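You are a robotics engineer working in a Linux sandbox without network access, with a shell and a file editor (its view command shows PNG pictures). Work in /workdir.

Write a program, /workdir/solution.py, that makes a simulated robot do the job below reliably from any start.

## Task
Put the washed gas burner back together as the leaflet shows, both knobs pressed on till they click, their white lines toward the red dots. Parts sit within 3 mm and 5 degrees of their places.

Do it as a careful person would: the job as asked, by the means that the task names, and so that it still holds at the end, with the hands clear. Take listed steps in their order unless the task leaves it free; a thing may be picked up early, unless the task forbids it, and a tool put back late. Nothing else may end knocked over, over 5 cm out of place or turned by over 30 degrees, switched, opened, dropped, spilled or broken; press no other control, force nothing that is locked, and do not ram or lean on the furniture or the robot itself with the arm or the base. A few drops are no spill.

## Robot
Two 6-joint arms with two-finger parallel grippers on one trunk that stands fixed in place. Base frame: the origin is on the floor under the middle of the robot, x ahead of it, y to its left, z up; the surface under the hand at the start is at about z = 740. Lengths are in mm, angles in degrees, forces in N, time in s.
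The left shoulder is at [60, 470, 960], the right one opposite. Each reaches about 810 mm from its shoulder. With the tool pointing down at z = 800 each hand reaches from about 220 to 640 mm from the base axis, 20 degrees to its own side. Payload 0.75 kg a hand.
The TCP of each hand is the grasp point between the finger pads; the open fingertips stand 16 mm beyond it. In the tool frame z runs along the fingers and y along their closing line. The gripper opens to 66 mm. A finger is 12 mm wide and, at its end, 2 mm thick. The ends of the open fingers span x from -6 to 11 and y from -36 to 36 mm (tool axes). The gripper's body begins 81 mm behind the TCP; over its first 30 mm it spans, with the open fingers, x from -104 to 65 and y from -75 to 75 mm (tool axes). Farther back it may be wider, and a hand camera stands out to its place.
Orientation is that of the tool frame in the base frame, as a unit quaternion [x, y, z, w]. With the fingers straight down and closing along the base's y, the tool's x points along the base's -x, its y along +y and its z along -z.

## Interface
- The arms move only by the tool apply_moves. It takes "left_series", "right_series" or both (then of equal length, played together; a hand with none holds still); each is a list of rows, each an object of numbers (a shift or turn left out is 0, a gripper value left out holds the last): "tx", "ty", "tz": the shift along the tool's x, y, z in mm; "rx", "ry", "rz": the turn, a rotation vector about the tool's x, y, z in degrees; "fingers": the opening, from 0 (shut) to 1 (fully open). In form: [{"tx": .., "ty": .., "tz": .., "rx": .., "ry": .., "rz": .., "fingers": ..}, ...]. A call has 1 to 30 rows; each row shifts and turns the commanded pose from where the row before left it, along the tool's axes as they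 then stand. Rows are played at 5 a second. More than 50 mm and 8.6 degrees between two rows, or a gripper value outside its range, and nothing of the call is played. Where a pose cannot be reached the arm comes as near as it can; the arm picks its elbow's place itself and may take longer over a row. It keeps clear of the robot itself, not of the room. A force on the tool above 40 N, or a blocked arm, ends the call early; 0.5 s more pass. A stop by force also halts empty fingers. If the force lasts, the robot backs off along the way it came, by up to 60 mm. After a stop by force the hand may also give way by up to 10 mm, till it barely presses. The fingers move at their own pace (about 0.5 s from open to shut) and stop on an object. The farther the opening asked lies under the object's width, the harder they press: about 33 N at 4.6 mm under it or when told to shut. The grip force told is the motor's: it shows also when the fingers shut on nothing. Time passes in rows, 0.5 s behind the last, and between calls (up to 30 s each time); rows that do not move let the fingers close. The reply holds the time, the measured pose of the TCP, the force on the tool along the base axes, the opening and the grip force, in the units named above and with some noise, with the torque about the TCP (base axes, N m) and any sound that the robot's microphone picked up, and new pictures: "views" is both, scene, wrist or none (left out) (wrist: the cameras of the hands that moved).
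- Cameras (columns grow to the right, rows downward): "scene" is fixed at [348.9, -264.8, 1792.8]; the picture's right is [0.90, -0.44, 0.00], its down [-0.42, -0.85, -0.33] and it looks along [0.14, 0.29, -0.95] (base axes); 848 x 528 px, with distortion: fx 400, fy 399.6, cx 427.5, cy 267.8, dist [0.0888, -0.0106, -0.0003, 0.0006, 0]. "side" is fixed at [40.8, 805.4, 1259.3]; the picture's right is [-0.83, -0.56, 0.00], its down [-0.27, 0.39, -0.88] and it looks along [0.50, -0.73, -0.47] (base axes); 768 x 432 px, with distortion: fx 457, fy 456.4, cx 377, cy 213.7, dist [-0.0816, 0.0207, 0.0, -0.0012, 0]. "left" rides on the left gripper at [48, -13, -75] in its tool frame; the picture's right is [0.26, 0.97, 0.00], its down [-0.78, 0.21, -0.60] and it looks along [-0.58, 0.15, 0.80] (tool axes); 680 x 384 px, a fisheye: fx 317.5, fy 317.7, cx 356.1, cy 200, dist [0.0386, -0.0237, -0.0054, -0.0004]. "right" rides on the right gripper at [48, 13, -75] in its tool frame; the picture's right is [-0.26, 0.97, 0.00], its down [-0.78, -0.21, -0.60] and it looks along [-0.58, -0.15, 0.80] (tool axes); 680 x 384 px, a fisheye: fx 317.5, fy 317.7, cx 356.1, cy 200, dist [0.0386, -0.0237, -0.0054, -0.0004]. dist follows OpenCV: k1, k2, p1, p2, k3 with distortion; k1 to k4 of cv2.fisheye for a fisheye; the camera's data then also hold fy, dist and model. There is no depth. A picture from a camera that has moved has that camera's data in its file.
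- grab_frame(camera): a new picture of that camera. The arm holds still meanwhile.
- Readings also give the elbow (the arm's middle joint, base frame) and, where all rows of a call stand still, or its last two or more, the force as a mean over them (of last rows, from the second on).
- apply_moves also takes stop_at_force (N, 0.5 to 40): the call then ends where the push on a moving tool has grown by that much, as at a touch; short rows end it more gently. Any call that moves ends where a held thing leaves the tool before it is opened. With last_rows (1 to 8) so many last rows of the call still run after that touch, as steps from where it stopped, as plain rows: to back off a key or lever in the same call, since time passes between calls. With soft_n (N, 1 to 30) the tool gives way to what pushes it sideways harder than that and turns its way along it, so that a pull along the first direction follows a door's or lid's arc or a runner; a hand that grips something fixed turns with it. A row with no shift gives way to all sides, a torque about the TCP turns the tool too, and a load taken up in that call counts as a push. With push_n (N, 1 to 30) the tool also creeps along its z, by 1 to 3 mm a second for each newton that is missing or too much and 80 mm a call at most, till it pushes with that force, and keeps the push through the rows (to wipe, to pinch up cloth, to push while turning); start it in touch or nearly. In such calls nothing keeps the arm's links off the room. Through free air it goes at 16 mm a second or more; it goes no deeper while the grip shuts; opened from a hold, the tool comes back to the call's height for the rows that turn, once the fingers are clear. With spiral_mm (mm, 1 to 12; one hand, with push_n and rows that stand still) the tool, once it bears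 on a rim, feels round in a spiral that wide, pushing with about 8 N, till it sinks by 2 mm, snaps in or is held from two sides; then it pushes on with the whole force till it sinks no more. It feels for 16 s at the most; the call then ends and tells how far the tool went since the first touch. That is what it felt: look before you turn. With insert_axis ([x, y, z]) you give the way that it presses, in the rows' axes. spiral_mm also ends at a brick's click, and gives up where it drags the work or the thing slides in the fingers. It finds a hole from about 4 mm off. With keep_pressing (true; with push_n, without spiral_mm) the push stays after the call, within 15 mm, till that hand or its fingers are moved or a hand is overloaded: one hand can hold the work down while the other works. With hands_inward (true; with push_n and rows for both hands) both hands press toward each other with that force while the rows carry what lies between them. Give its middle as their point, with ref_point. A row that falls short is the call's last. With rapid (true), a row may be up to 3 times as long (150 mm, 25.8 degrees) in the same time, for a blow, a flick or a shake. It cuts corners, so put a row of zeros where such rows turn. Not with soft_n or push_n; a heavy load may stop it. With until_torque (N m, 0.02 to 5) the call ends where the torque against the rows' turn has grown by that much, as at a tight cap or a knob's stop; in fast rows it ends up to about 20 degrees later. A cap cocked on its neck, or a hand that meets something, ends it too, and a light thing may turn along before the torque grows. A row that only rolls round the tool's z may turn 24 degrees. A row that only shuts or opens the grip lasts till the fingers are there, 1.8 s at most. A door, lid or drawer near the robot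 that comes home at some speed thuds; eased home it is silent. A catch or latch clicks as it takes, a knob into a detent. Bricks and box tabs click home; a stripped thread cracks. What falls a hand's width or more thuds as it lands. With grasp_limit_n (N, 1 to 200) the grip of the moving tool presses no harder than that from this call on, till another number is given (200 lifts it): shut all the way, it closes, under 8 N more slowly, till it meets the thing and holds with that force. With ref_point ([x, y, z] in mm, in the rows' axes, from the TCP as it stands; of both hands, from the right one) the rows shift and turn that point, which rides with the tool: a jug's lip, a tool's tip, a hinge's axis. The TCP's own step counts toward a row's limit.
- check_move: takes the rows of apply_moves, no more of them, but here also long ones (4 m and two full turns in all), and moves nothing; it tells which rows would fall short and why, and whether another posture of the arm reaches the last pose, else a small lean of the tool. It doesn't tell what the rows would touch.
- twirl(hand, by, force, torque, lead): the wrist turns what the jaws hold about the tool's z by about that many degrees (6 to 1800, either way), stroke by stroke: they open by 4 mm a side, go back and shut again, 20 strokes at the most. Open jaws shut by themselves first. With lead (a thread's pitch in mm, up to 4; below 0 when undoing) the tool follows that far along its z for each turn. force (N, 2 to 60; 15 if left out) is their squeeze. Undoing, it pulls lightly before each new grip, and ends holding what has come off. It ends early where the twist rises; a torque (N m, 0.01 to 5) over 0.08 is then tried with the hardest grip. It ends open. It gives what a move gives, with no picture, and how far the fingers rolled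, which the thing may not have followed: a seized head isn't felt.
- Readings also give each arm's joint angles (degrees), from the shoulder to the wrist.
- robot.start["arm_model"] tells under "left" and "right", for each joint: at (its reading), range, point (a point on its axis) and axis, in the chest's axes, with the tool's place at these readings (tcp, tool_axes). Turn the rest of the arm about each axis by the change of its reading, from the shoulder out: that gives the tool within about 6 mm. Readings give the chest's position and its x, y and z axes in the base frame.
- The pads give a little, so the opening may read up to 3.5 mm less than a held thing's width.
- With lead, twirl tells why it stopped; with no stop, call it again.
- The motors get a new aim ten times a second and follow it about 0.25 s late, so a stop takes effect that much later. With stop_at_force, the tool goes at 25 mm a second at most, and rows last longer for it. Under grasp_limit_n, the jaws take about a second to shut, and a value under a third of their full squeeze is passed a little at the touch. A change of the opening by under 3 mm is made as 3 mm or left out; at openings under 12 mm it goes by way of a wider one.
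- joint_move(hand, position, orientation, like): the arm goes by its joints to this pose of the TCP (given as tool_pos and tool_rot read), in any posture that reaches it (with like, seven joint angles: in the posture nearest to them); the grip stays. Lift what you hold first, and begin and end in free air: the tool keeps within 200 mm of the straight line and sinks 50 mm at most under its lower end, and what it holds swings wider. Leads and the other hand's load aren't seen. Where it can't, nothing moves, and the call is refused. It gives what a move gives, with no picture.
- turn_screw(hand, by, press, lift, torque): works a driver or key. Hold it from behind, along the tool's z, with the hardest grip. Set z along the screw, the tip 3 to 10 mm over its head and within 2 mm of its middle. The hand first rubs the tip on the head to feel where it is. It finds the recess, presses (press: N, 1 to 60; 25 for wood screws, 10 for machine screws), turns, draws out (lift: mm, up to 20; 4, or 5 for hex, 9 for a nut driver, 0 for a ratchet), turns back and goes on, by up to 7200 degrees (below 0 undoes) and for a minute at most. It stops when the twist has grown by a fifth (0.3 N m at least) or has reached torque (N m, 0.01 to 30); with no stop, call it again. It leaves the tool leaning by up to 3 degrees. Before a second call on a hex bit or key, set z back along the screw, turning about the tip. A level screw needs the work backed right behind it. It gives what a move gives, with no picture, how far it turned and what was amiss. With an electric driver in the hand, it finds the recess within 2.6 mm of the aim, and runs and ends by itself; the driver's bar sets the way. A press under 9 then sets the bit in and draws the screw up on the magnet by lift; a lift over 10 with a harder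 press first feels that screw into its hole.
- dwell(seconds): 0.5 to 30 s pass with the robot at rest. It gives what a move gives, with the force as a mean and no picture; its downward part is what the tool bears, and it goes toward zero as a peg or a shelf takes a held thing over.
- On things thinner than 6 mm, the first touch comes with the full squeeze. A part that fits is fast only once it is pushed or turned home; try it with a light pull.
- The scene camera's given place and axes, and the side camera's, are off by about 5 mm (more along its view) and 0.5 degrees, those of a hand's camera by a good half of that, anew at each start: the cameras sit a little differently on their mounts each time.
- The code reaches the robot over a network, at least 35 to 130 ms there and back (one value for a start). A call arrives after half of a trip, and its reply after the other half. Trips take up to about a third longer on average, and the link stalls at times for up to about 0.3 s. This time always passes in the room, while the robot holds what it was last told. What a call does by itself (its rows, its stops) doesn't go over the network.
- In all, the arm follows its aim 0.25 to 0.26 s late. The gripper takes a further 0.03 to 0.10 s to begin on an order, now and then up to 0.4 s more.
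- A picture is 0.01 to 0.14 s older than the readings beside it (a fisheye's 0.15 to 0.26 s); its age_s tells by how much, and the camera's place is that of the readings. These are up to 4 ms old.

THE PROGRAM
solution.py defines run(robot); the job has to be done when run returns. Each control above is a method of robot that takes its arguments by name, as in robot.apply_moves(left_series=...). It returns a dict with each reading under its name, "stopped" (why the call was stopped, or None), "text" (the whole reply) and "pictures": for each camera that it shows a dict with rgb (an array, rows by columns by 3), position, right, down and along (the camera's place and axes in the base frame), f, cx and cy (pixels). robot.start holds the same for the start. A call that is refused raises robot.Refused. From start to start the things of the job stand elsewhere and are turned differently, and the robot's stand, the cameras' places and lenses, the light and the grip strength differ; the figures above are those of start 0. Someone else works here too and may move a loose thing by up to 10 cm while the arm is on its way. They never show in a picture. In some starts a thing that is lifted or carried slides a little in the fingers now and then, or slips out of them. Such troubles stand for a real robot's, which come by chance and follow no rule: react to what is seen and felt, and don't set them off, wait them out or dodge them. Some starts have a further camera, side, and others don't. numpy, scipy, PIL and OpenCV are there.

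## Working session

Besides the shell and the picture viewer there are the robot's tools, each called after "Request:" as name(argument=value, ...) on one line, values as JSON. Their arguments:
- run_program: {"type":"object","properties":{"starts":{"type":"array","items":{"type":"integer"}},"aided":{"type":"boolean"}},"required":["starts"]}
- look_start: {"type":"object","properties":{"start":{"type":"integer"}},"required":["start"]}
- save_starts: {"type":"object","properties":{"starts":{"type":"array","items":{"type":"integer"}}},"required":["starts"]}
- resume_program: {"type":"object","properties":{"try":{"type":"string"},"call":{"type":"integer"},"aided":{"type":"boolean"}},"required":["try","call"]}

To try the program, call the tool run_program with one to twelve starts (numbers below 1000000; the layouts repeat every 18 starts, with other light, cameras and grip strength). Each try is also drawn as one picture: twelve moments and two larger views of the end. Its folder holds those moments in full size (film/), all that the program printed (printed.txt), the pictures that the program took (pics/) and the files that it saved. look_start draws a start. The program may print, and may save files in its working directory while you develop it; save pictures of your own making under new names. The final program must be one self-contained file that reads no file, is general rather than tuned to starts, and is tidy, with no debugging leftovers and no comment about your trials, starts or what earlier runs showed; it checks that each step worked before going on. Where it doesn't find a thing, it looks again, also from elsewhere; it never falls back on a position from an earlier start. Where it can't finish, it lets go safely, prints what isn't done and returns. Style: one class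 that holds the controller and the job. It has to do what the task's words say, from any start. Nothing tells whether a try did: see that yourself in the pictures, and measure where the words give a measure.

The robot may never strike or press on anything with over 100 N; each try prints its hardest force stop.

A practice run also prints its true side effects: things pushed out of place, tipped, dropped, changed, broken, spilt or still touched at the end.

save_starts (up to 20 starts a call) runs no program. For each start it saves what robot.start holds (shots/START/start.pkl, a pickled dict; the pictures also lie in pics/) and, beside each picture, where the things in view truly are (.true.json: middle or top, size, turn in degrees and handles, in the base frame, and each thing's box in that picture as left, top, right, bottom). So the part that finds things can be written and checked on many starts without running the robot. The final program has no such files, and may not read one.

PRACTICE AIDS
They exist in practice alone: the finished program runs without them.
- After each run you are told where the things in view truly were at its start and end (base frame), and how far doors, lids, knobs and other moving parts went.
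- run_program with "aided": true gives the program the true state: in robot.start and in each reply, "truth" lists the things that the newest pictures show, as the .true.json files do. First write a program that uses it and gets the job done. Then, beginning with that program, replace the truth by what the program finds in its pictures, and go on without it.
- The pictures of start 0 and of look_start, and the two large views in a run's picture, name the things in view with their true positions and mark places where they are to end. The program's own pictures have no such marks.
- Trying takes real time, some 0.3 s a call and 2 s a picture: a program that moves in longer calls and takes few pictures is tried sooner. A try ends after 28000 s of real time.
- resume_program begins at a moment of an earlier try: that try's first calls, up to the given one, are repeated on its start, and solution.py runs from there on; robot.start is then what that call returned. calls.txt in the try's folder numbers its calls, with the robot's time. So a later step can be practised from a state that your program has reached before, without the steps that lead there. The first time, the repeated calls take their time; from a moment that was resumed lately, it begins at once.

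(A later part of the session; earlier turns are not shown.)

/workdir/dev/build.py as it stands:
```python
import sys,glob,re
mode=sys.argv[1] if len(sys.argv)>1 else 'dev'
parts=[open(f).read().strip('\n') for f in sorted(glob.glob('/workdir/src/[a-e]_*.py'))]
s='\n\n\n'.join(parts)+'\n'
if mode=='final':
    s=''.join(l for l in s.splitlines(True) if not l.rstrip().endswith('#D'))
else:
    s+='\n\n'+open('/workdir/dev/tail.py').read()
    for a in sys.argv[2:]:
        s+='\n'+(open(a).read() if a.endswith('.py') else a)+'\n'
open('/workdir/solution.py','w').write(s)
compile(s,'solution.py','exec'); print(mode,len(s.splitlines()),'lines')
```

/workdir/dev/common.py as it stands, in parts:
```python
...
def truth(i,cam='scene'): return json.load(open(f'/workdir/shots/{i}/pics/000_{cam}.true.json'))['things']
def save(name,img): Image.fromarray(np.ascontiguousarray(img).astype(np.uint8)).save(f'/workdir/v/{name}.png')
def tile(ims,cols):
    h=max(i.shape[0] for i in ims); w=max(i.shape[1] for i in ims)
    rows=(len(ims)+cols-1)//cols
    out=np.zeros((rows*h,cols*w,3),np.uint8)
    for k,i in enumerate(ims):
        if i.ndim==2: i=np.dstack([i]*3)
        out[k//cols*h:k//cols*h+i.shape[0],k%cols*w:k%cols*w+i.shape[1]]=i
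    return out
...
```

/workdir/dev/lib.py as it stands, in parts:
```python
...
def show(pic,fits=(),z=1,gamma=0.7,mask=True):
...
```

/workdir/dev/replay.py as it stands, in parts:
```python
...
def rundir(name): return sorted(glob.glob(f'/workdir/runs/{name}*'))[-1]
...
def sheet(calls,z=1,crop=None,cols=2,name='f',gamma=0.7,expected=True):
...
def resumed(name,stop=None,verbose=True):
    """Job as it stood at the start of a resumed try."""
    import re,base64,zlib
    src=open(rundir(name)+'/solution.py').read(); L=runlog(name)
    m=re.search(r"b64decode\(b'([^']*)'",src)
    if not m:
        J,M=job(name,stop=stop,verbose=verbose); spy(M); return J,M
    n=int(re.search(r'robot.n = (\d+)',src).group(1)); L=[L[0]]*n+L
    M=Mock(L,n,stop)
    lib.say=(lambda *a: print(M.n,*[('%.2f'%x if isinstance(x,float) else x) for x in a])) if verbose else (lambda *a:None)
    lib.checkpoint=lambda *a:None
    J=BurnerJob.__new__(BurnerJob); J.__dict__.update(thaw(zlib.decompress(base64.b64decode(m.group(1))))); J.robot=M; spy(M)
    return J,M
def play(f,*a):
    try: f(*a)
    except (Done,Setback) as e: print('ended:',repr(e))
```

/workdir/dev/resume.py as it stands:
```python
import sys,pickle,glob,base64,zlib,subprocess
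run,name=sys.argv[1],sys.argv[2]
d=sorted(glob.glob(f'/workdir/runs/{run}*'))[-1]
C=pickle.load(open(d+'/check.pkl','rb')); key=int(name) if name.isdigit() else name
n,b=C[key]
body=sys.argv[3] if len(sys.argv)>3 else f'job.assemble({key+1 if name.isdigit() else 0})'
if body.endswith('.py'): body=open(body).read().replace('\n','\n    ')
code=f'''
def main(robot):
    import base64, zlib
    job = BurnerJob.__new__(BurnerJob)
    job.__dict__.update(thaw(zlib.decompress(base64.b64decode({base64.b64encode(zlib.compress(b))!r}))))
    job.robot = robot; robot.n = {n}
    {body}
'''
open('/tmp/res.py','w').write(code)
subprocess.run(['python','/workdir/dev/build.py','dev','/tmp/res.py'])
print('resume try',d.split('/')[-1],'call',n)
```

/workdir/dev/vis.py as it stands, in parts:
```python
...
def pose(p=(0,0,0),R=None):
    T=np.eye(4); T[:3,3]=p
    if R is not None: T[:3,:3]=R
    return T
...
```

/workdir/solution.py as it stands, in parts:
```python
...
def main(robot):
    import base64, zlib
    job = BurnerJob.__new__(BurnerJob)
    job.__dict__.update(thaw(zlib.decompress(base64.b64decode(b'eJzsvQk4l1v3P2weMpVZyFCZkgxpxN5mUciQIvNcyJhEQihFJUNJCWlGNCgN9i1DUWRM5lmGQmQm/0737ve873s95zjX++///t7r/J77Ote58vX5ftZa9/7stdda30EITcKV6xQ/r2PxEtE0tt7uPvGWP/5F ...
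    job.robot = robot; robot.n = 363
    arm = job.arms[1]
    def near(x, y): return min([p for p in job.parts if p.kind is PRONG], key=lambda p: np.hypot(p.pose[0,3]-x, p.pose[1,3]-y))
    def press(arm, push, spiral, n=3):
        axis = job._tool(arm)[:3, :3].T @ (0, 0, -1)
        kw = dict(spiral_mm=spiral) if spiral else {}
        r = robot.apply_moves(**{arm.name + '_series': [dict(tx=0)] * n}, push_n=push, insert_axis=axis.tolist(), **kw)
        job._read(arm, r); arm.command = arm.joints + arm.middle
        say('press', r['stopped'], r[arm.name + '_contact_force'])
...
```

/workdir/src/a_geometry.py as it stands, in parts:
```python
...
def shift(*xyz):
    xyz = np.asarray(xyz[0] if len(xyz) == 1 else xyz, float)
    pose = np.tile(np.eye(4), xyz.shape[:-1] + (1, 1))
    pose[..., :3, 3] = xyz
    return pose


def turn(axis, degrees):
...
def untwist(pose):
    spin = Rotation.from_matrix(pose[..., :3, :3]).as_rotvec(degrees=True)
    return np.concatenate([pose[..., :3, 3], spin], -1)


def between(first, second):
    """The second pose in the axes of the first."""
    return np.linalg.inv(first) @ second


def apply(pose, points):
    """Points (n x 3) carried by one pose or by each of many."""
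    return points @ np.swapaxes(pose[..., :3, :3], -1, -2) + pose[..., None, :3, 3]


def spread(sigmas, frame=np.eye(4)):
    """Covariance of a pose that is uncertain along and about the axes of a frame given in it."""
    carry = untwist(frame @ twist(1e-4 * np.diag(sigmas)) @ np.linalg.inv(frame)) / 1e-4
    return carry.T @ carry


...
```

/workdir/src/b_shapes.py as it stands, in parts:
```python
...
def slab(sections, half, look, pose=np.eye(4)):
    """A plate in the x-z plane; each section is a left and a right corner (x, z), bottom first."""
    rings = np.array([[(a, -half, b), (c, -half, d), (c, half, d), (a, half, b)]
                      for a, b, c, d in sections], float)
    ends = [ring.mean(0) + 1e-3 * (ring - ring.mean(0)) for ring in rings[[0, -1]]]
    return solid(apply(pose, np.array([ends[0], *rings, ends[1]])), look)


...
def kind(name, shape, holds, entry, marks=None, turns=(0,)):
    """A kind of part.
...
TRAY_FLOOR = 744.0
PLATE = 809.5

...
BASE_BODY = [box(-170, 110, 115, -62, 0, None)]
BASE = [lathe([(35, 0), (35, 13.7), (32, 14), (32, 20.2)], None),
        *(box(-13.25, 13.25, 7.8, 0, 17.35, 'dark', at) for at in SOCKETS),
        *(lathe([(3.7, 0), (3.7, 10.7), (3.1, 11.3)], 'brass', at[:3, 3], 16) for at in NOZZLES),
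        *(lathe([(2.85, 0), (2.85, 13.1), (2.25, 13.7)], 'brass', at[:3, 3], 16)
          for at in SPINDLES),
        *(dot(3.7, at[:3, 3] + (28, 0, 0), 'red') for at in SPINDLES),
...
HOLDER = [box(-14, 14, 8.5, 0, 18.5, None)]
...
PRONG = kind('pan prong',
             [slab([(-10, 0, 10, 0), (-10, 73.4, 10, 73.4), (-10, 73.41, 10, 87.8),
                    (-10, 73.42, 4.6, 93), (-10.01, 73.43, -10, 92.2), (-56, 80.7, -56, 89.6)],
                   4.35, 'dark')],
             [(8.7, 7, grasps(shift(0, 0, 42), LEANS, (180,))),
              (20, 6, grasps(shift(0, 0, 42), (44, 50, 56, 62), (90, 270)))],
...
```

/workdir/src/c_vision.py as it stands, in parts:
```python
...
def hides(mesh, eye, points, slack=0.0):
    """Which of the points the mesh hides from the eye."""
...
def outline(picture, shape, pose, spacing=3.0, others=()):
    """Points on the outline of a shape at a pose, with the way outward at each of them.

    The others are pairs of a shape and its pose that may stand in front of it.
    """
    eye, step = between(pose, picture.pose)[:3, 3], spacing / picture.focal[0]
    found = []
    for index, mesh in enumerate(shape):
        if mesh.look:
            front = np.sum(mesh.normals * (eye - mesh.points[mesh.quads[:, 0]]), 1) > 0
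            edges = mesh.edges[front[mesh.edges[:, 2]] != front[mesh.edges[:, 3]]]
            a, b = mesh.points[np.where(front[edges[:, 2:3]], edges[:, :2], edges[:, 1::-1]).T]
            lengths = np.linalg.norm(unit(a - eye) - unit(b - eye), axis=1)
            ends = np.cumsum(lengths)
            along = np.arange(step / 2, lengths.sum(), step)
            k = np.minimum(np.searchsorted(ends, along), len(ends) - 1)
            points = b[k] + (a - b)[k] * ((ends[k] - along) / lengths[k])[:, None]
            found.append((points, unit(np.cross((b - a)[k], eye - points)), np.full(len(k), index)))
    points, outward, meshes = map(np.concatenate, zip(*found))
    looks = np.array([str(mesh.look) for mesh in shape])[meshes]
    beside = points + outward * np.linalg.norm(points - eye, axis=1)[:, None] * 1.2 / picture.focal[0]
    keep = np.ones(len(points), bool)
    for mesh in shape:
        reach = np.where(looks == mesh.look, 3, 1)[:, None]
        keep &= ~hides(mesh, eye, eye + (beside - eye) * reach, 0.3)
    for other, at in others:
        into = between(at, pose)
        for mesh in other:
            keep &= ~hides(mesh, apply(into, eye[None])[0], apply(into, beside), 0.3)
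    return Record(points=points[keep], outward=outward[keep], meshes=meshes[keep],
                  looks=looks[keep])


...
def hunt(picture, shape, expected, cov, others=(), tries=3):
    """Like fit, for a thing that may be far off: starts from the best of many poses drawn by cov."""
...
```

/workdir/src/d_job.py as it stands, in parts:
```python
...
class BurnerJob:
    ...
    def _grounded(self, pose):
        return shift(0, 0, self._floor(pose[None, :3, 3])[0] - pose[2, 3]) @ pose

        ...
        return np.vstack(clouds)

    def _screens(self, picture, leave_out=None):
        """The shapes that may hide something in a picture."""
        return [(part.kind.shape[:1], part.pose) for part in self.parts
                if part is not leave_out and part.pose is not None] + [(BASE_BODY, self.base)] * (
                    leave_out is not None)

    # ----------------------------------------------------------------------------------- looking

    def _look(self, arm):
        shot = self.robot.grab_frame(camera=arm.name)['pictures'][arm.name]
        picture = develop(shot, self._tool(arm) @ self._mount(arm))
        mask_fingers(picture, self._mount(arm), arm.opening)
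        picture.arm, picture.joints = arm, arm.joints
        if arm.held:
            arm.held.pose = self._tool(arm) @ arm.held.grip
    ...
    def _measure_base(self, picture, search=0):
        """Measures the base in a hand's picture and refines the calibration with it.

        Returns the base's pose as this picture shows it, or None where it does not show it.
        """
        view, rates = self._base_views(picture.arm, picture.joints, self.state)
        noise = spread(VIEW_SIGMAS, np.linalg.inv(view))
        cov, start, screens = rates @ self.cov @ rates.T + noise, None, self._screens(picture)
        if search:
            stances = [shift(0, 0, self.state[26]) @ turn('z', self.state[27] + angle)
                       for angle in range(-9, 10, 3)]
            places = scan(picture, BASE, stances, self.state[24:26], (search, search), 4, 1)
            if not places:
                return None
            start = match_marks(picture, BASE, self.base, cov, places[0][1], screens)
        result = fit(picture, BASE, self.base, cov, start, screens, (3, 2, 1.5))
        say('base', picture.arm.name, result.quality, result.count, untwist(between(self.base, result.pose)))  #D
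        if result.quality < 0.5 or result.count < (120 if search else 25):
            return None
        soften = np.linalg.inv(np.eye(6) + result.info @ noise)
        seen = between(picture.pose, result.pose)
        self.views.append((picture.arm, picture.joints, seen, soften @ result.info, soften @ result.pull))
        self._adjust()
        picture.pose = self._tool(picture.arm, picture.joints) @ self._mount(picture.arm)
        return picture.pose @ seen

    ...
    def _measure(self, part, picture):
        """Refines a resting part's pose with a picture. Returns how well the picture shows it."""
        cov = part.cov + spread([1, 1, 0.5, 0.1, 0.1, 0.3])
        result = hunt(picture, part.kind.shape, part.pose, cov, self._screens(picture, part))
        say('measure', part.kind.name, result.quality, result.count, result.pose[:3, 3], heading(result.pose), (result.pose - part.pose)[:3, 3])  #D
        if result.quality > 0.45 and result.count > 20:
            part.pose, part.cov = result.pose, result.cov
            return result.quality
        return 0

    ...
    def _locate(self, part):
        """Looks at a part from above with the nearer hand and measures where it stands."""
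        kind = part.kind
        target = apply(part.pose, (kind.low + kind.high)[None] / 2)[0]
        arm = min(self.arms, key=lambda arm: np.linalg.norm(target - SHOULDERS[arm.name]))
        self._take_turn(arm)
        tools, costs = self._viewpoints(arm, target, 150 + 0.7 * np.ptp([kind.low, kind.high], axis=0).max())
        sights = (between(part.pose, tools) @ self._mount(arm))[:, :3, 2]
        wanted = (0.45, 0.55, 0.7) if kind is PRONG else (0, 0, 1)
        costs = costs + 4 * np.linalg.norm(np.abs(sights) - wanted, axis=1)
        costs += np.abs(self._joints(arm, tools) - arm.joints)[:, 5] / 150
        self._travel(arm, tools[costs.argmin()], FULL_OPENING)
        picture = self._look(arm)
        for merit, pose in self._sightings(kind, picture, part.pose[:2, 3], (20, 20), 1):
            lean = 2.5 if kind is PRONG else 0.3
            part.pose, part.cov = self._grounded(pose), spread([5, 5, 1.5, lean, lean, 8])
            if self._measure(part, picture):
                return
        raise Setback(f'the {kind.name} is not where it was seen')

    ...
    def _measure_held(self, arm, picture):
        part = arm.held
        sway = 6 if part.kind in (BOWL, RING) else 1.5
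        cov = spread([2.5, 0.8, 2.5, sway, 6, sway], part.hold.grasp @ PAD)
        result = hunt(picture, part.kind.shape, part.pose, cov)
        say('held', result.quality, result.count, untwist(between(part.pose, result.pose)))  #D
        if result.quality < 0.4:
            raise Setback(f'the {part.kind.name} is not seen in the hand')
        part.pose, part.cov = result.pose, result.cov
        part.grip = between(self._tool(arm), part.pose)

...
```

View /workdir/runs/011_start0/film.png

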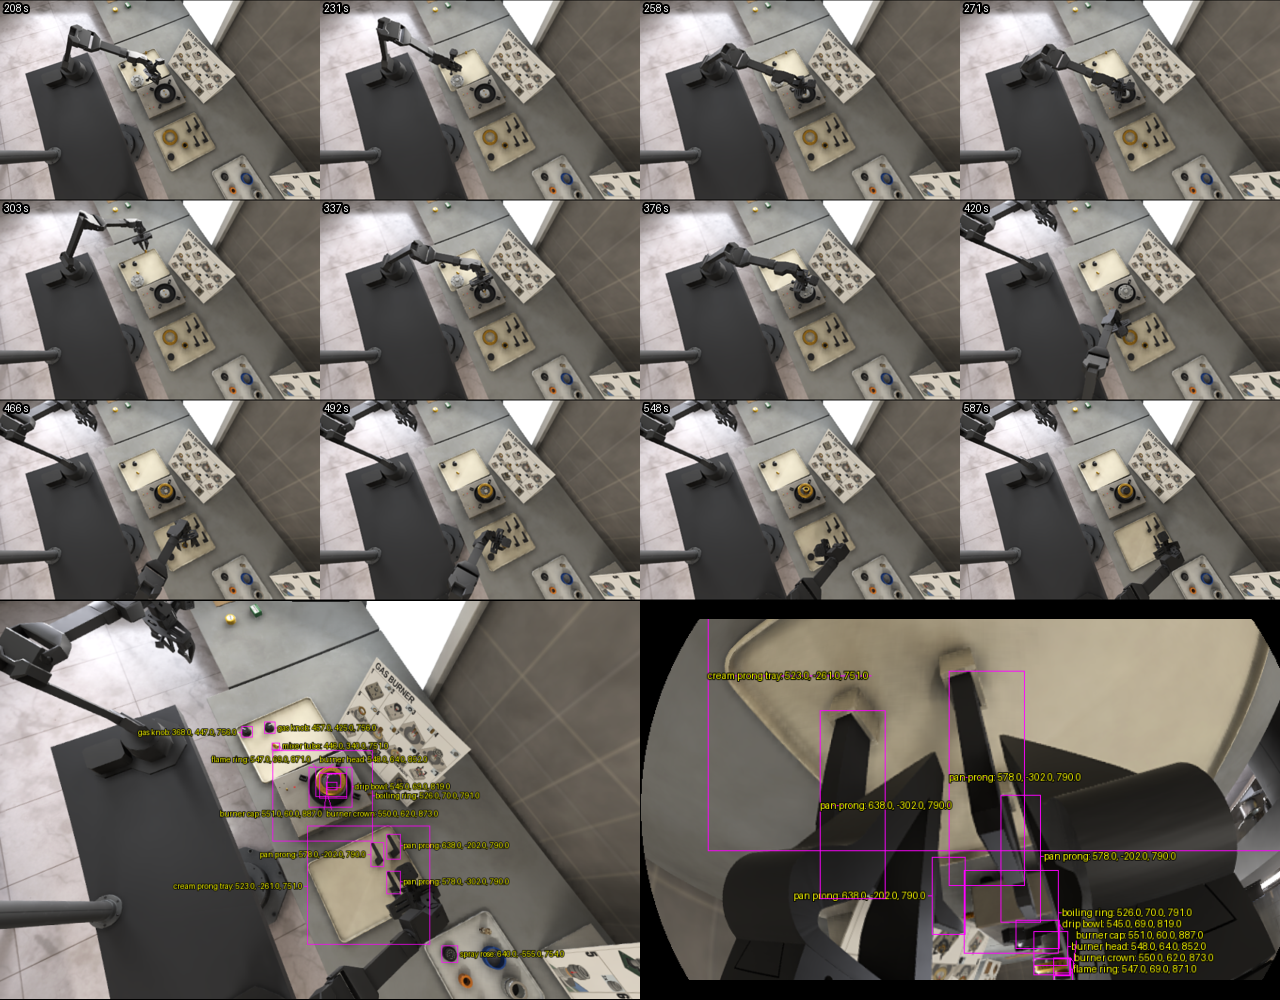

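```bash
cd /workdir; cat > /tmp/h.py <<'E'
def replay_body(run,stop=None):
    import re
    J,M=resumed(run,stop)
    src=open(rundir(run)+'/solution.py').read()
    body=src[src.index('job.robot = robot; robot.n'):].split('\n',1)[1]
    import textwrap
    g=dict(vars(lib)); g.update(job=J,robot=M,say=lib.say,checkpoint=lambda *a:None)
    play(exec,textwrap.dedent(body),g)
    return J,M
E
cat /tmp/h.py >> dev/replay.py
dev/x <<'E'
J,M=replay_body('011')
sheet([365,368],z=2,crop=(200,0,540,384),expected=False)
E
```

```text
364    move right 22 miss [ 5.   -0.33  5.67] dq [-0.17 -0.24 -0.68 -0.44  0.01  0.31] mid [ 0.13 -1.6  -0.58 -0.65 -0.19  1.07]
365 measure pan prong 0.71 128 [ 571.47 -330.43  742.7 ] -91.39 [-2.74  0.59 -1.38]
367    move right 32 miss [ 0.57  0.32 -0.28] dq [ 0.28  0.15 -0.41 -0.8   0.15  0.85] mid [ 0.3  -1.36  0.11 -0.21 -0.2   0.75]
368 measure pan prong 0.33 174 [ 571.22 -330.38  743.13] -91.05 [-0.25  0.04  0.43]
ended: Setback('the pan prong is not where it was seen')
```

View /workdir/v/f.png

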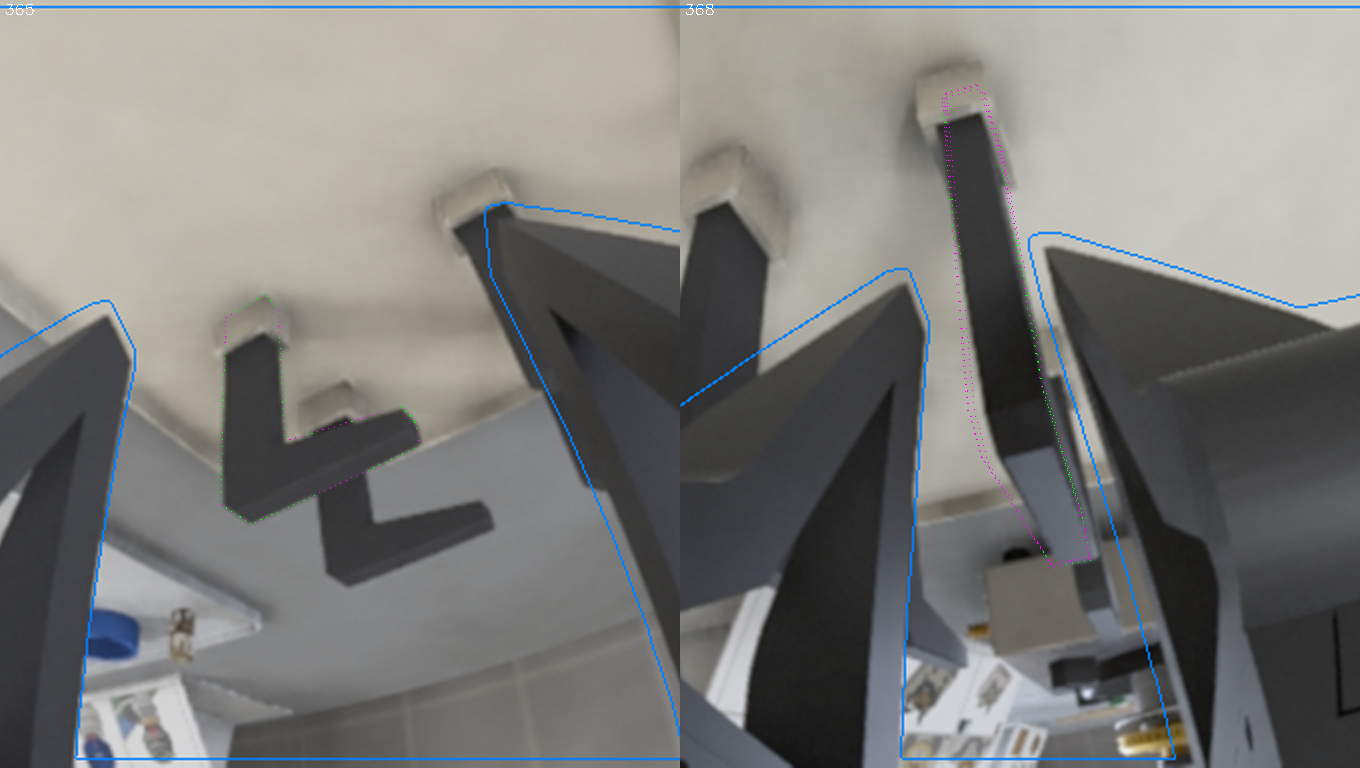

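```bash
cd /workdir; python - <<'E'
p='src/c_vision.py'; s=open(p).read()
a=s.index("    beside = points + outward"); b=s.index("    return Record(points=points[keep]")
s=s[:a]+'''    grain = np.linalg.norm(points - eye, axis=1)[:, None] / picture.focal[0]
    keep = np.ones(len(points), bool)
    for things, at, margins in [(shape, pose, (1.2,)), *((*other, (1.2, 5)) for other in others)]:
        into = between(at, pose)
        own_eye = apply(into, eye[None])[0]
        for mesh, margin in product(things, margins):
            alike = (looks == mesh.look)[:, None]
            if margin < 2 or alike.any():
                rays = apply(into, points + outward * grain * margin) - own_eye
                keep &= ~hides(mesh, own_eye, own_eye + rays * np.where(alike, 3, 1), 0.3)
'''+s[b:]
s=s.replace("    The others are pairs of a shape and its pose that may stand in front of it.","    The others are pairs of a shape and its pose. Points that they hide are left out, and so are\n    those that have something of the same look behind them.")
open(p,'w').write(s)
p='src/d_job.py'; s=open(p).read()
a=s.index("    def _screens("); b=s.index("    # ----------------------------------------------------------------------------------- looking")
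s=s[:a]+'''    def _screens(self, leave_out=None):
        """The shapes that may hide a part, or the base if no part is named."""
        screens = [(part.kind.shape[:1], part.pose) for part in self.parts
                   if part is not leave_out and part.pose is not None]
        if leave_out is not None:
            screens += [(BASE_BODY + BASE[:5], self.base), *((HOLDER, at) for at in self.holders)]
        return screens

'''+s[b:]
s=s.replace("self._screens(picture, part)","self._screens(part)").replace("self._screens(picture)","self._screens()")
s=s.replace("result = hunt(picture, part.kind.shape, part.pose, cov)","result = hunt(picture, part.kind.shape, part.pose, cov, self._screens(part))")
open(p,'w').write(s)
E
dev/x <<'E'
J,M=replay_body('011')
pic=[f for f in FITS if f[0]==368][0][1]; pic0=[f for f in FITS if f[0]==365][0][1]
part=min([p for p in J.parts if p.kind is PRONG], key=lambda p: np.hypot(p.pose[0,3]-573, p.pose[1,3]+332))
ims=[]
for half in (4.35,4,3.5):
    sh=[slab([(-10, 0, 10, 0), (-10, 73.4, 10, 73.4), (-10, 73.41, 10, 87.8),(-10, 73.42, 4.6, 93), (-10.01, 73.43, -10, 92.2), (-56, 80.7, -56, 89.6)],half,'dark')]
    t=time.time(); r=hunt(pic,sh,part.pose,spread([3,3,2,2,2,4]),J._screens(part),8)
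    print(half,r.quality,r.count,untwist(between(part.pose,r.pose)),time.time()-t)
    ims.append(show(pic,[r],3,0.55)[100:950,900:1350])
save('f',tile(ims,3))
E
```

```text
364    move right 22 miss [ 5.   -0.33  5.67] dq [-0.17 -0.24 -0.68 -0.44  0.01  0.31] mid [ 0.13 -1.6  -0.58 -0.65 -0.19  1.07]
365 measure pan prong 0.93 84 [ 574.31 -332.81  742.59] -93.30 [ 0.1  -1.8  -1.49]
367    move right 31 miss [ 0.7   0.32 -0.58] dq [-0.43  1.88 -3.2   0.73  3.82 -1.24] mid [ 0.3  -1.36  0.11 -0.21 -0.2   0.75]
368 measure pan prong 0.79 98 [ 572.07 -332.59  743.21] -92.36 [-2.24  0.22  0.62]
ended: Done('end of log')
4.35 0.94 100 [0.98 0.39 1.27 0.47 0.04 0.69] 0.29578089714050293
4 0.8163265306122449 98 [-0.11  1.12  0.19  0.52 -0.39  0.41] 0.29317784309387207
3.5 0.7192982456140351 114 [ 0.12  0.52  1.45  0.31 -1.27  6.76] 0.2866964340209961
```

View /workdir/v/f.png

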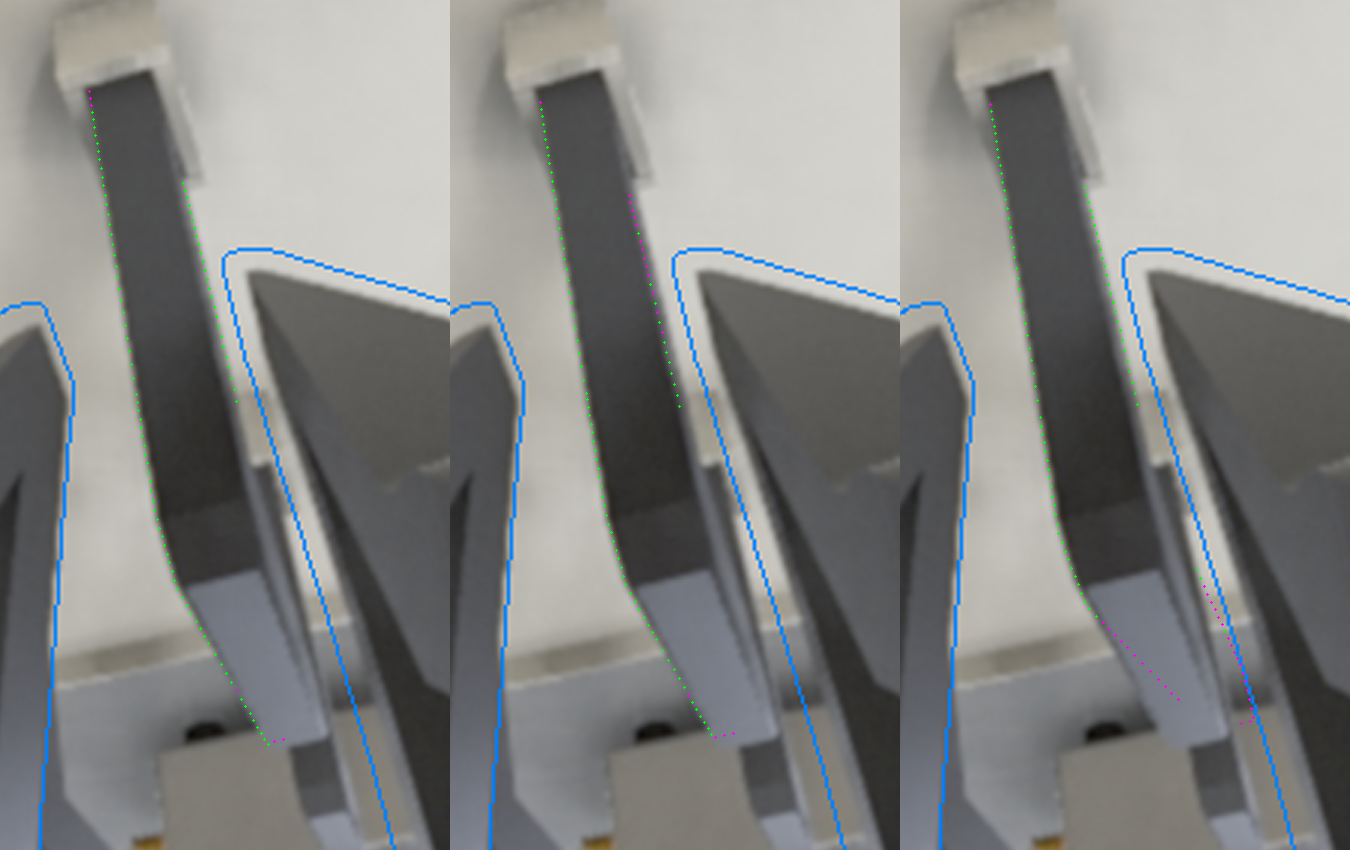

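```bash
cd /workdir; dev/x <<'E'
for i in (0,5):
  for t in truth(i): print({k:v for k,v in t.items() if k not in('box',)})
E
```

```text
{'name': 'boiling ring', 'centre': [526.0, 70.0, 791.0], 'size': [230.0, 302.0, 102.0], 'yaw': -91.0, 'tilt': 0, 'foot_top_z': [740.0, 842.0]}
{'name': 'drip bowl', 'centre': [590.0, 328.0, 752.0], 'size': [150.0, 150.0, 17.0], 'yaw': 6.0, 'tilt': 0, 'foot_top_z': [744.0, 761.0]}
{'name': 'mixer tube', 'centre': [437.0, 372.0, 755.0], 'size': [16.0, 16.0, 22.0], 'yaw': 122.0, 'tilt': 0, 'foot_top_z': [744.0, 766.0]}
{'name': 'mixer tube', 'centre': [580.0, 477.0, 755.0], 'size': [16.0, 16.0, 22.0], 'yaw': -45.0, 'tilt': 0, 'foot_top_z': [744.0, 766.0]}
{'name': 'burner head', 'centre': [414.0, 266.0, 770.0], 'size': [100.0, 100.0, 53.0], 'yaw': 167.0, 'tilt': 0, 'foot_top_z': [744.0, 797.0]}
{'name': 'flame ring', 'centre': [448.0, -206.0, 750.0], 'size': [102.0, 102.0, 13.0], 'yaw': -90.0, 'tilt': 0, 'foot_top_z': [744.0, 757.0]}
{'name': 'burner crown', 'centre': [512.0, -294.0, 757.0], 'size': [38.0, 38.0, 26.0], 'yaw': -177.0, 'tilt': 0, 'foot_top_z': [744.0, 770.0]}
{'name': 'burner cap', 'centre': [398.0, -317.0, 752.0], 'size': [44.0, 44.0, 16.0], 'yaw': 37.0, 'tilt': 0, 'foot_top_z': [744.0, 760.0]}
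{'name': 'pan prong', 'centre': [578.0, -202.0, 790.0], 'size': [66.0, 9.0, 93.0], 'yaw': -90.0, 'tilt': 2, 'foot_top_z': [742.0, 838.0]}
{'name': 'pan prong', 'centre': [638.0, -202.0, 790.0], 'size': [66.0, 9.0, 93.0], 'yaw': -90.0, 'tilt': 2, 'foot_top_z': [742.0, 838.0]}
{'name': 'pan prong', 'centre': [578.0, -302.0, 790.0], 'size': [66.0, 9.0, 93.0], 'yaw': -90.0, 'tilt': 2, 'foot_top_z': [742.0, 838.0]}
{'name': 'pan prong', 'centre': [638.0, -302.0, 790.0], 'size': [66.0, 9.0, 93.0], 'yaw': -90.0, 'tilt': 2, 'foot_top_z': [742.0, 838.0]}
{'name': 'gas knob', 'centre': [367.0, 447.0, 756.0], 'size': [38.0, 38.0, 24.0], 'yaw': 42.0, 'tilt': 0, 'foot_top_z': [744.0, 768.0]}
{'name': 'gas knob', 'centre': [455.0, 425.0, 756.0], 'size': [38.0, 38.0, 24.0], 'yaw': -88.0, 'tilt': 0, 'foot_top_z': [744.0, 768.0]}
{'name': 'cream prong tray', 'centre': [523.0, -261.0, 751.0], 'size': [270.0, 330.0, 22.0], 'yaw': -90.0, 'tilt': 0, 'foot_top_z': [740.0, 762.0]}
{'name': 'cream bowl tray', 'centre': [501.0, 352.0, 746.0], 'size': [270.0, 330.0, 13.0], 'yaw': -88.0, 'tilt': 0, 'foot_top_z': [740.0, 753.0]}
{'name': 'boiling ring', 'centre': [489.0, 1.0, 791.0], 'size': [230.0, 302.0, 102.0], 'yaw': -87.0, 'tilt': 0, 'foot_top_z': [740.0, 842.0]}
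{'name': 'drip bowl', 'centre': [556.0, 256.0, 752.0], 'size': [150.0, 150.0, 17.0], 'yaw': -91.0, 'tilt': 0, 'foot_top_z': [744.0, 761.0]}
{'name': 'mixer tube', 'centre': [542.0, 357.0, 755.0], 'size': [16.0, 16.0, 22.0], 'yaw': 149.0, 'tilt': 0, 'foot_top_z': [744.0, 766.0]}
{'name': 'mixer tube', 'centre': [622.0, 376.0, 755.0], 'size': [16.0, 16.0, 22.0], 'yaw': -83.0, 'tilt': 0, 'foot_top_z': [744.0, 766.0]}
{'name': 'burner head', 'centre': [383.0, 223.0, 770.0], 'size': [100.0, 100.0, 53.0], 'yaw': -6.0, 'tilt': 0, 'foot_top_z': [744.0, 797.0]}
{'name': 'flame ring', 'centre': [413.0, -254.0, 750.0], 'size': [102.0, 102.0, 13.0], 'yaw': -24.0, 'tilt': 0, 'foot_top_z': [744.0, 757.0]}
{'name': 'burner crown', 'centre': [504.0, -382.0, 757.0], 'size': [38.0, 38.0, 26.0], 'yaw': 1.0, 'tilt': 0, 'foot_top_z': [744.0, 770.0]}
{'name': 'burner cap', 'centre': [350.0, -368.0, 753.0], 'size': [44.0, 44.0, 16.0], 'yaw': 162.0, 'tilt': 5, 'foot_top_z': [742.0, 763.0]}
{'name': 'pan prong', 'centre': [555.0, -220.0, 790.0], 'size': [66.0, 9.0, 93.0], 'yaw': -90.0, 'tilt': 2, 'foot_top_z': [742.0, 838.0]}
{'name': 'pan prong', 'centre': [615.0, -220.0, 790.0], 'size': [66.0, 9.0, 93.0], 'yaw': -90.0, 'tilt': 2, 'foot_top_z': [742.0, 838.0]}
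{'name': 'pan prong', 'centre': [555.0, -320.0, 790.0], 'size': [66.0, 9.0, 93.0], 'yaw': -90.0, 'tilt': 2, 'foot_top_z': [742.0, 838.0]}
{'name': 'pan prong', 'centre': [615.0, -320.0, 790.0], 'size': [66.0, 9.0, 93.0], 'yaw': -90.0, 'tilt': 2, 'foot_top_z': [742.0, 838.0]}
{'name': 'gas knob', 'centre': [394.0, 352.0, 756.0], 'size': [38.0, 38.0, 24.0], 'yaw': -137.0, 'tilt': 0, 'foot_top_z': [744.0, 768.0]}
{'name': 'gas knob', 'centre': [455.0, 362.0, 756.0], 'size': [38.0, 38.0, 24.0], 'yaw': -91.0, 'tilt': 0, 'foot_top_z': [744.0, 768.0]}
{'name': 'cream prong tray', 'centre': [500.0, -280.0, 751.0], 'size': [270.0, 330.0, 22.0], 'yaw': -90.0, 'tilt': 0, 'foot_top_z': [740.0, 762.0]}
{'name': 'cream bowl tray', 'centre': [496.0, 287.0, 746.0], 'size': [270.0, 330.0, 13.0], 'yaw': -91.0, 'tilt': 0, 'foot_top_z': [740.0, 753.0]}
```

```bash
cd /workdir; python - <<'E'
p='src/b_shapes.py'; s=open(p).read()
s=s.replace("PLATE = 809.5","PLATE = 810.0")
open(p,'w').write(s)
p='src/d_job.py'; s=open(p).read()
s=s.replace("cov = part.cov + spread([1, 1, 0.5, 0.1, 0.1, 0.3])","cov = part.cov + spread([1.5, 1.5, 0.5, 0.2, 0.2, 1])")
s=s.replace('''            lean = 2.5 if kind is PRONG else 0.3
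            part.pose, part.cov = self._grounded(pose), spread([5, 5, 1.5, lean, lean, 8])''','''            lean = 1 if kind is PRONG else 0.3
            part.pose, part.cov = self._grounded(pose), spread([5, 5, 0.7, lean, lean, 8])
            if kind is PRONG:
                part.pose = part.pose @ shift(0, 0, 0.4) @ turn('y', -2.3)''')
open(p,'w').write(s)
E
python dev/resume.py 010 6 /tmp/body.py
```

```text
dev 1328 lines
resume try 010_start0 call 363
```

Request:
resume_program(try="010_start0", call=363, aided=true)

```text
start 0: the program ran to its end; ended at 718 s after 81 calls; force stops 0; side effects: none; picture: runs/012_start0/film.png
truly, at the start (base frame, mm): boiling ring middle [526.0, 70.0, 791.0], turned -91.0 degrees; drip bowl middle [590.0, 328.0, 752.0], turned 6.0 degrees; mixer tube middle [437.0, 372.0, 755.0], turned 122.0 degrees; mixer tube middle [580.0, 477.0, 755.0], turned -45.0 degrees; burner head middle [414.0, 266.0, 770.0], turned 167.0 degrees; flame ring middle [448.0, -206.0, 750.0], turned -90.0 degrees; burner crown middle [512.0, -294.0, 757.0], turned -177.0 degrees; burner cap middle [398.0, -317.0, 752.0], turned 37.0 degrees; pan prong middle [578.0, -202.0, 790.0], turned -90.0 degrees; pan prong middle [638.0, -202.0, 790.0], turned -90.0 degrees; pan prong middle [578.0, -302.0, 790.0], turned -90.0 degrees; pan prong middle [638.0, -302.0, 790.0], turned -90.0 degrees; gas knob middle [367.0, 447.0, 756.0], turned 42.0 degrees; gas knob middle [455.0, 425.0, 756.0], turned -88.0 degrees; cream prong tray middle [523.0, -261.0, 751.0], turned -90.0 degrees; cream bowl tray middle [501.0, 352.0, 746.0], turned -88.0 degrees
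truly, at the end (base frame, mm): boiling ring middle [526.0, 70.0, 791.0], turned -91.0 degrees; drip bowl middle [545.0, 69.0, 819.0], turned 6.0 degrees; mixer tube middle [446.0, 340.0, 751.0], turned -153.0 degrees; burner head middle [548.0, 64.0, 852.0], turned 118.0 degrees; flame ring middle [548.0, 68.0, 871.0], turned 26.0 degrees; burner crown middle [550.0, 61.0, 873.0], turned -94.0 degrees; burner cap middle [552.0, 59.0, 887.0], turned -94.0 degrees; pan prong middle [596.0, 16.0, 856.0], turned -46.0 degrees; pan prong middle [637.0, -203.0, 790.0], turned -90.0 degrees; pan prong middle [491.0, 18.0, 856.0], turned -137.0 degrees; pan prong middle [636.0, -303.0, 790.0], turned -90.0 degrees; gas knob middle [368.0, 447.0, 756.0], turned 42.0 degrees; gas knob middle [457.0, 425.0, 756.0], turned -88.0 degrees; burner leaflet middle [831.0, 126.0, 873.0], turned -79.0 degrees; cream prong tray middle [521.0, -262.0, 751.0], turned -90.0 degrees; cream bowl tray middle [502.0, 351.0, 746.0], turned -88.0 degrees
```

```bash
cd /workdir; dev/n 012; grep '!!' runs/012_start0/notes.txt
```

```text
 365 579 measure pan prong 0.81 85 [ 575.11 -333.33 743.73] -94.64 [ 0.9 -2.32 -0.24]
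 368 586 measure pan prong 0.80 89 [ 572.92 -333.46 743.63] -92.47 [-2.19 -0.13 -0.1 ]
 372 592 settled 3 [-0.59 -0.35 -0.07]
 376 597 settled 3 [-0.14 0.49 -0.21]
 377 598 closed 8.30 8.70
 380 601 held 1.00 81 [-1.19 -0.55 0.43 0.68 2.77 0.58]
 381 608 checkpoint hover6
 382 608 held 0.71 38 [-0.24 -0.26 -0.01 -0.15 0.18 0.16]
 382 608 base right 0.91 110 [ 0.41 0.39 0.54 0.09 -0.04 -0.02]
 384 611 settled 1 [ 0.68 0.34 -0.91]
 384 611 before [ 0.7 -0.22 23.32 0.07 -0.19 -0.08]
 385 615 !! ['the right tool went since the first touch: [0.2, 0.6, -12.9]', 'stopped in row 3 (right hand): it sank and bears again, or is held from two sides; the comma
 385 615 press stopped in row 3 (right hand): it sank and bears again, or is held from two sides; the commanded pose is now the measured one [-3.4, -4.7, 0.9]
 385 615 after [-3.24 -0.96 5.49 0.12 0.87 0.39]
 388 616 held 1.00 51 [1.36 0.1 0.61 0.41 0.28 0.59]
 388 616 base right 0.76 108 [ 0.52 0.73 1. 0.16 -0.05 -0. ]
 395 625 settled 5 [ 1.48 -2.27 -0.66]
 395 625 before [ 1.37 2.44 21.32 0.02 -0.4 -0.18]
 396 635 !! ['the right tool went since the first touch: [-4.3, -1.1, -18.8]', 'stopped in row 3 (right hand): it sank and bears again, or is held from two sides; the com
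 396 635 press stopped in row 3 (right hand): it sank and bears again, or is held from two sides; the commanded pose is now the measured one [7.6, 8.6, 5.6]
 396 635 after [ 1.58 -0.3 1.01 -0.23 0.96 0.45]
 401 639 measure pan prong 0.69 62 [472.72 -3.89 810.99] -137.43 [ 0.2 0.04 -0.18]
 401 639 checkpoint done6
 403 644 measure pan prong 0.93 89 [ 573.91 -233.59 743.74] -95.47 [ 4.45 1.43 -0.2 ]
 405 650 measure pan prong 0.79 92 [ 574.46 -232.04 743.99] -95.16 [0.55 1.55 0.25]
 408 654 settled 2 [-0.51 0.45 1.19]
 415 662 settled 5 [ 0.43 -2.23 -1.51]
 416 664 closed 19.40 20.00
 419 667 held 0.89 120 [-0.48 0.98 -0.14 1.31 0.35 0.56]
 420 673 checkpoint hover13
 421 673 held 0.81 163 [-0.79 -2.69 1.26 -5.01 1.47 -0.17]
 421 673 base right 0.00 0 [ 0. 0. 0. 0. 0. -0.]
 428 682 settled 5 [ 0.88 -1.31 -2.8 ]
 428 682 before [ 0.97 0.26 25.14 -0.05 -0.14 -0.17]
 429 700 !! ['the right tool went since the first touch: [1.1, 0.8, -2.0]']
 429 700 press None [-7.6, -7.4, 8.6]
 429 700 after [ 1.55 6.6 18.22 2.89 -0.61 -0.15]
 432 701 held 0.93 138 [ 0.6 2.36 1.54 2.9 -0.88 0.07]
 432 701 base right 0.12 57 [ 0.01 0.11 0.06 0.01 -0.01 0.01]
 438 709 settled 5 [ 0.36 0.4 -0.59]
 438 709 before [ 0.05 -0.54 22.99 -0.32 -0.34 0.22]
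 439 714 !! ['the right tool went since the first touch: [1.0, 0.4, -17.5]', 'stopped in row 3 (right hand): it sank and bears again, or is held from two sides; the comma
 439 714 press stopped in row 3 (right hand): it sank and bears again, or is held from two sides; the commanded pose is now the measured one [-3.0, -3.6, 3.1]
 439 714 after [-1.36 5.5 1.78 1.07 -0.02 0.09]
 444 717 measure pan prong 0.87 138 [614.41 -5.18 811.86] -46.21 [-0.58 -1.2 0.45]
 444 717 checkpoint done13
 385   615    !! ['the right tool went since the first touch: [0.2, 0.6, -12.9]', 'stopped in row 3 (right hand): it sank and bears again, or is held from two sides; the commanded pose is now the measured one']
 396   635    !! ['the right tool went since the first touch: [-4.3, -1.1, -18.8]', 'stopped in row 3 (right hand): it sank and bears again, or is held from two sides; the commanded pose is now the measured one']
 429   700    !! ['the right tool went since the first touch: [1.1, 0.8, -2.0]']
 439   714    !! ['the right tool went since the first touch: [1.0, 0.4, -17.5]', 'stopped in row 3 (right hand): it sank and bears again, or is held from two sides; the commanded pose is now the measured one']
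```

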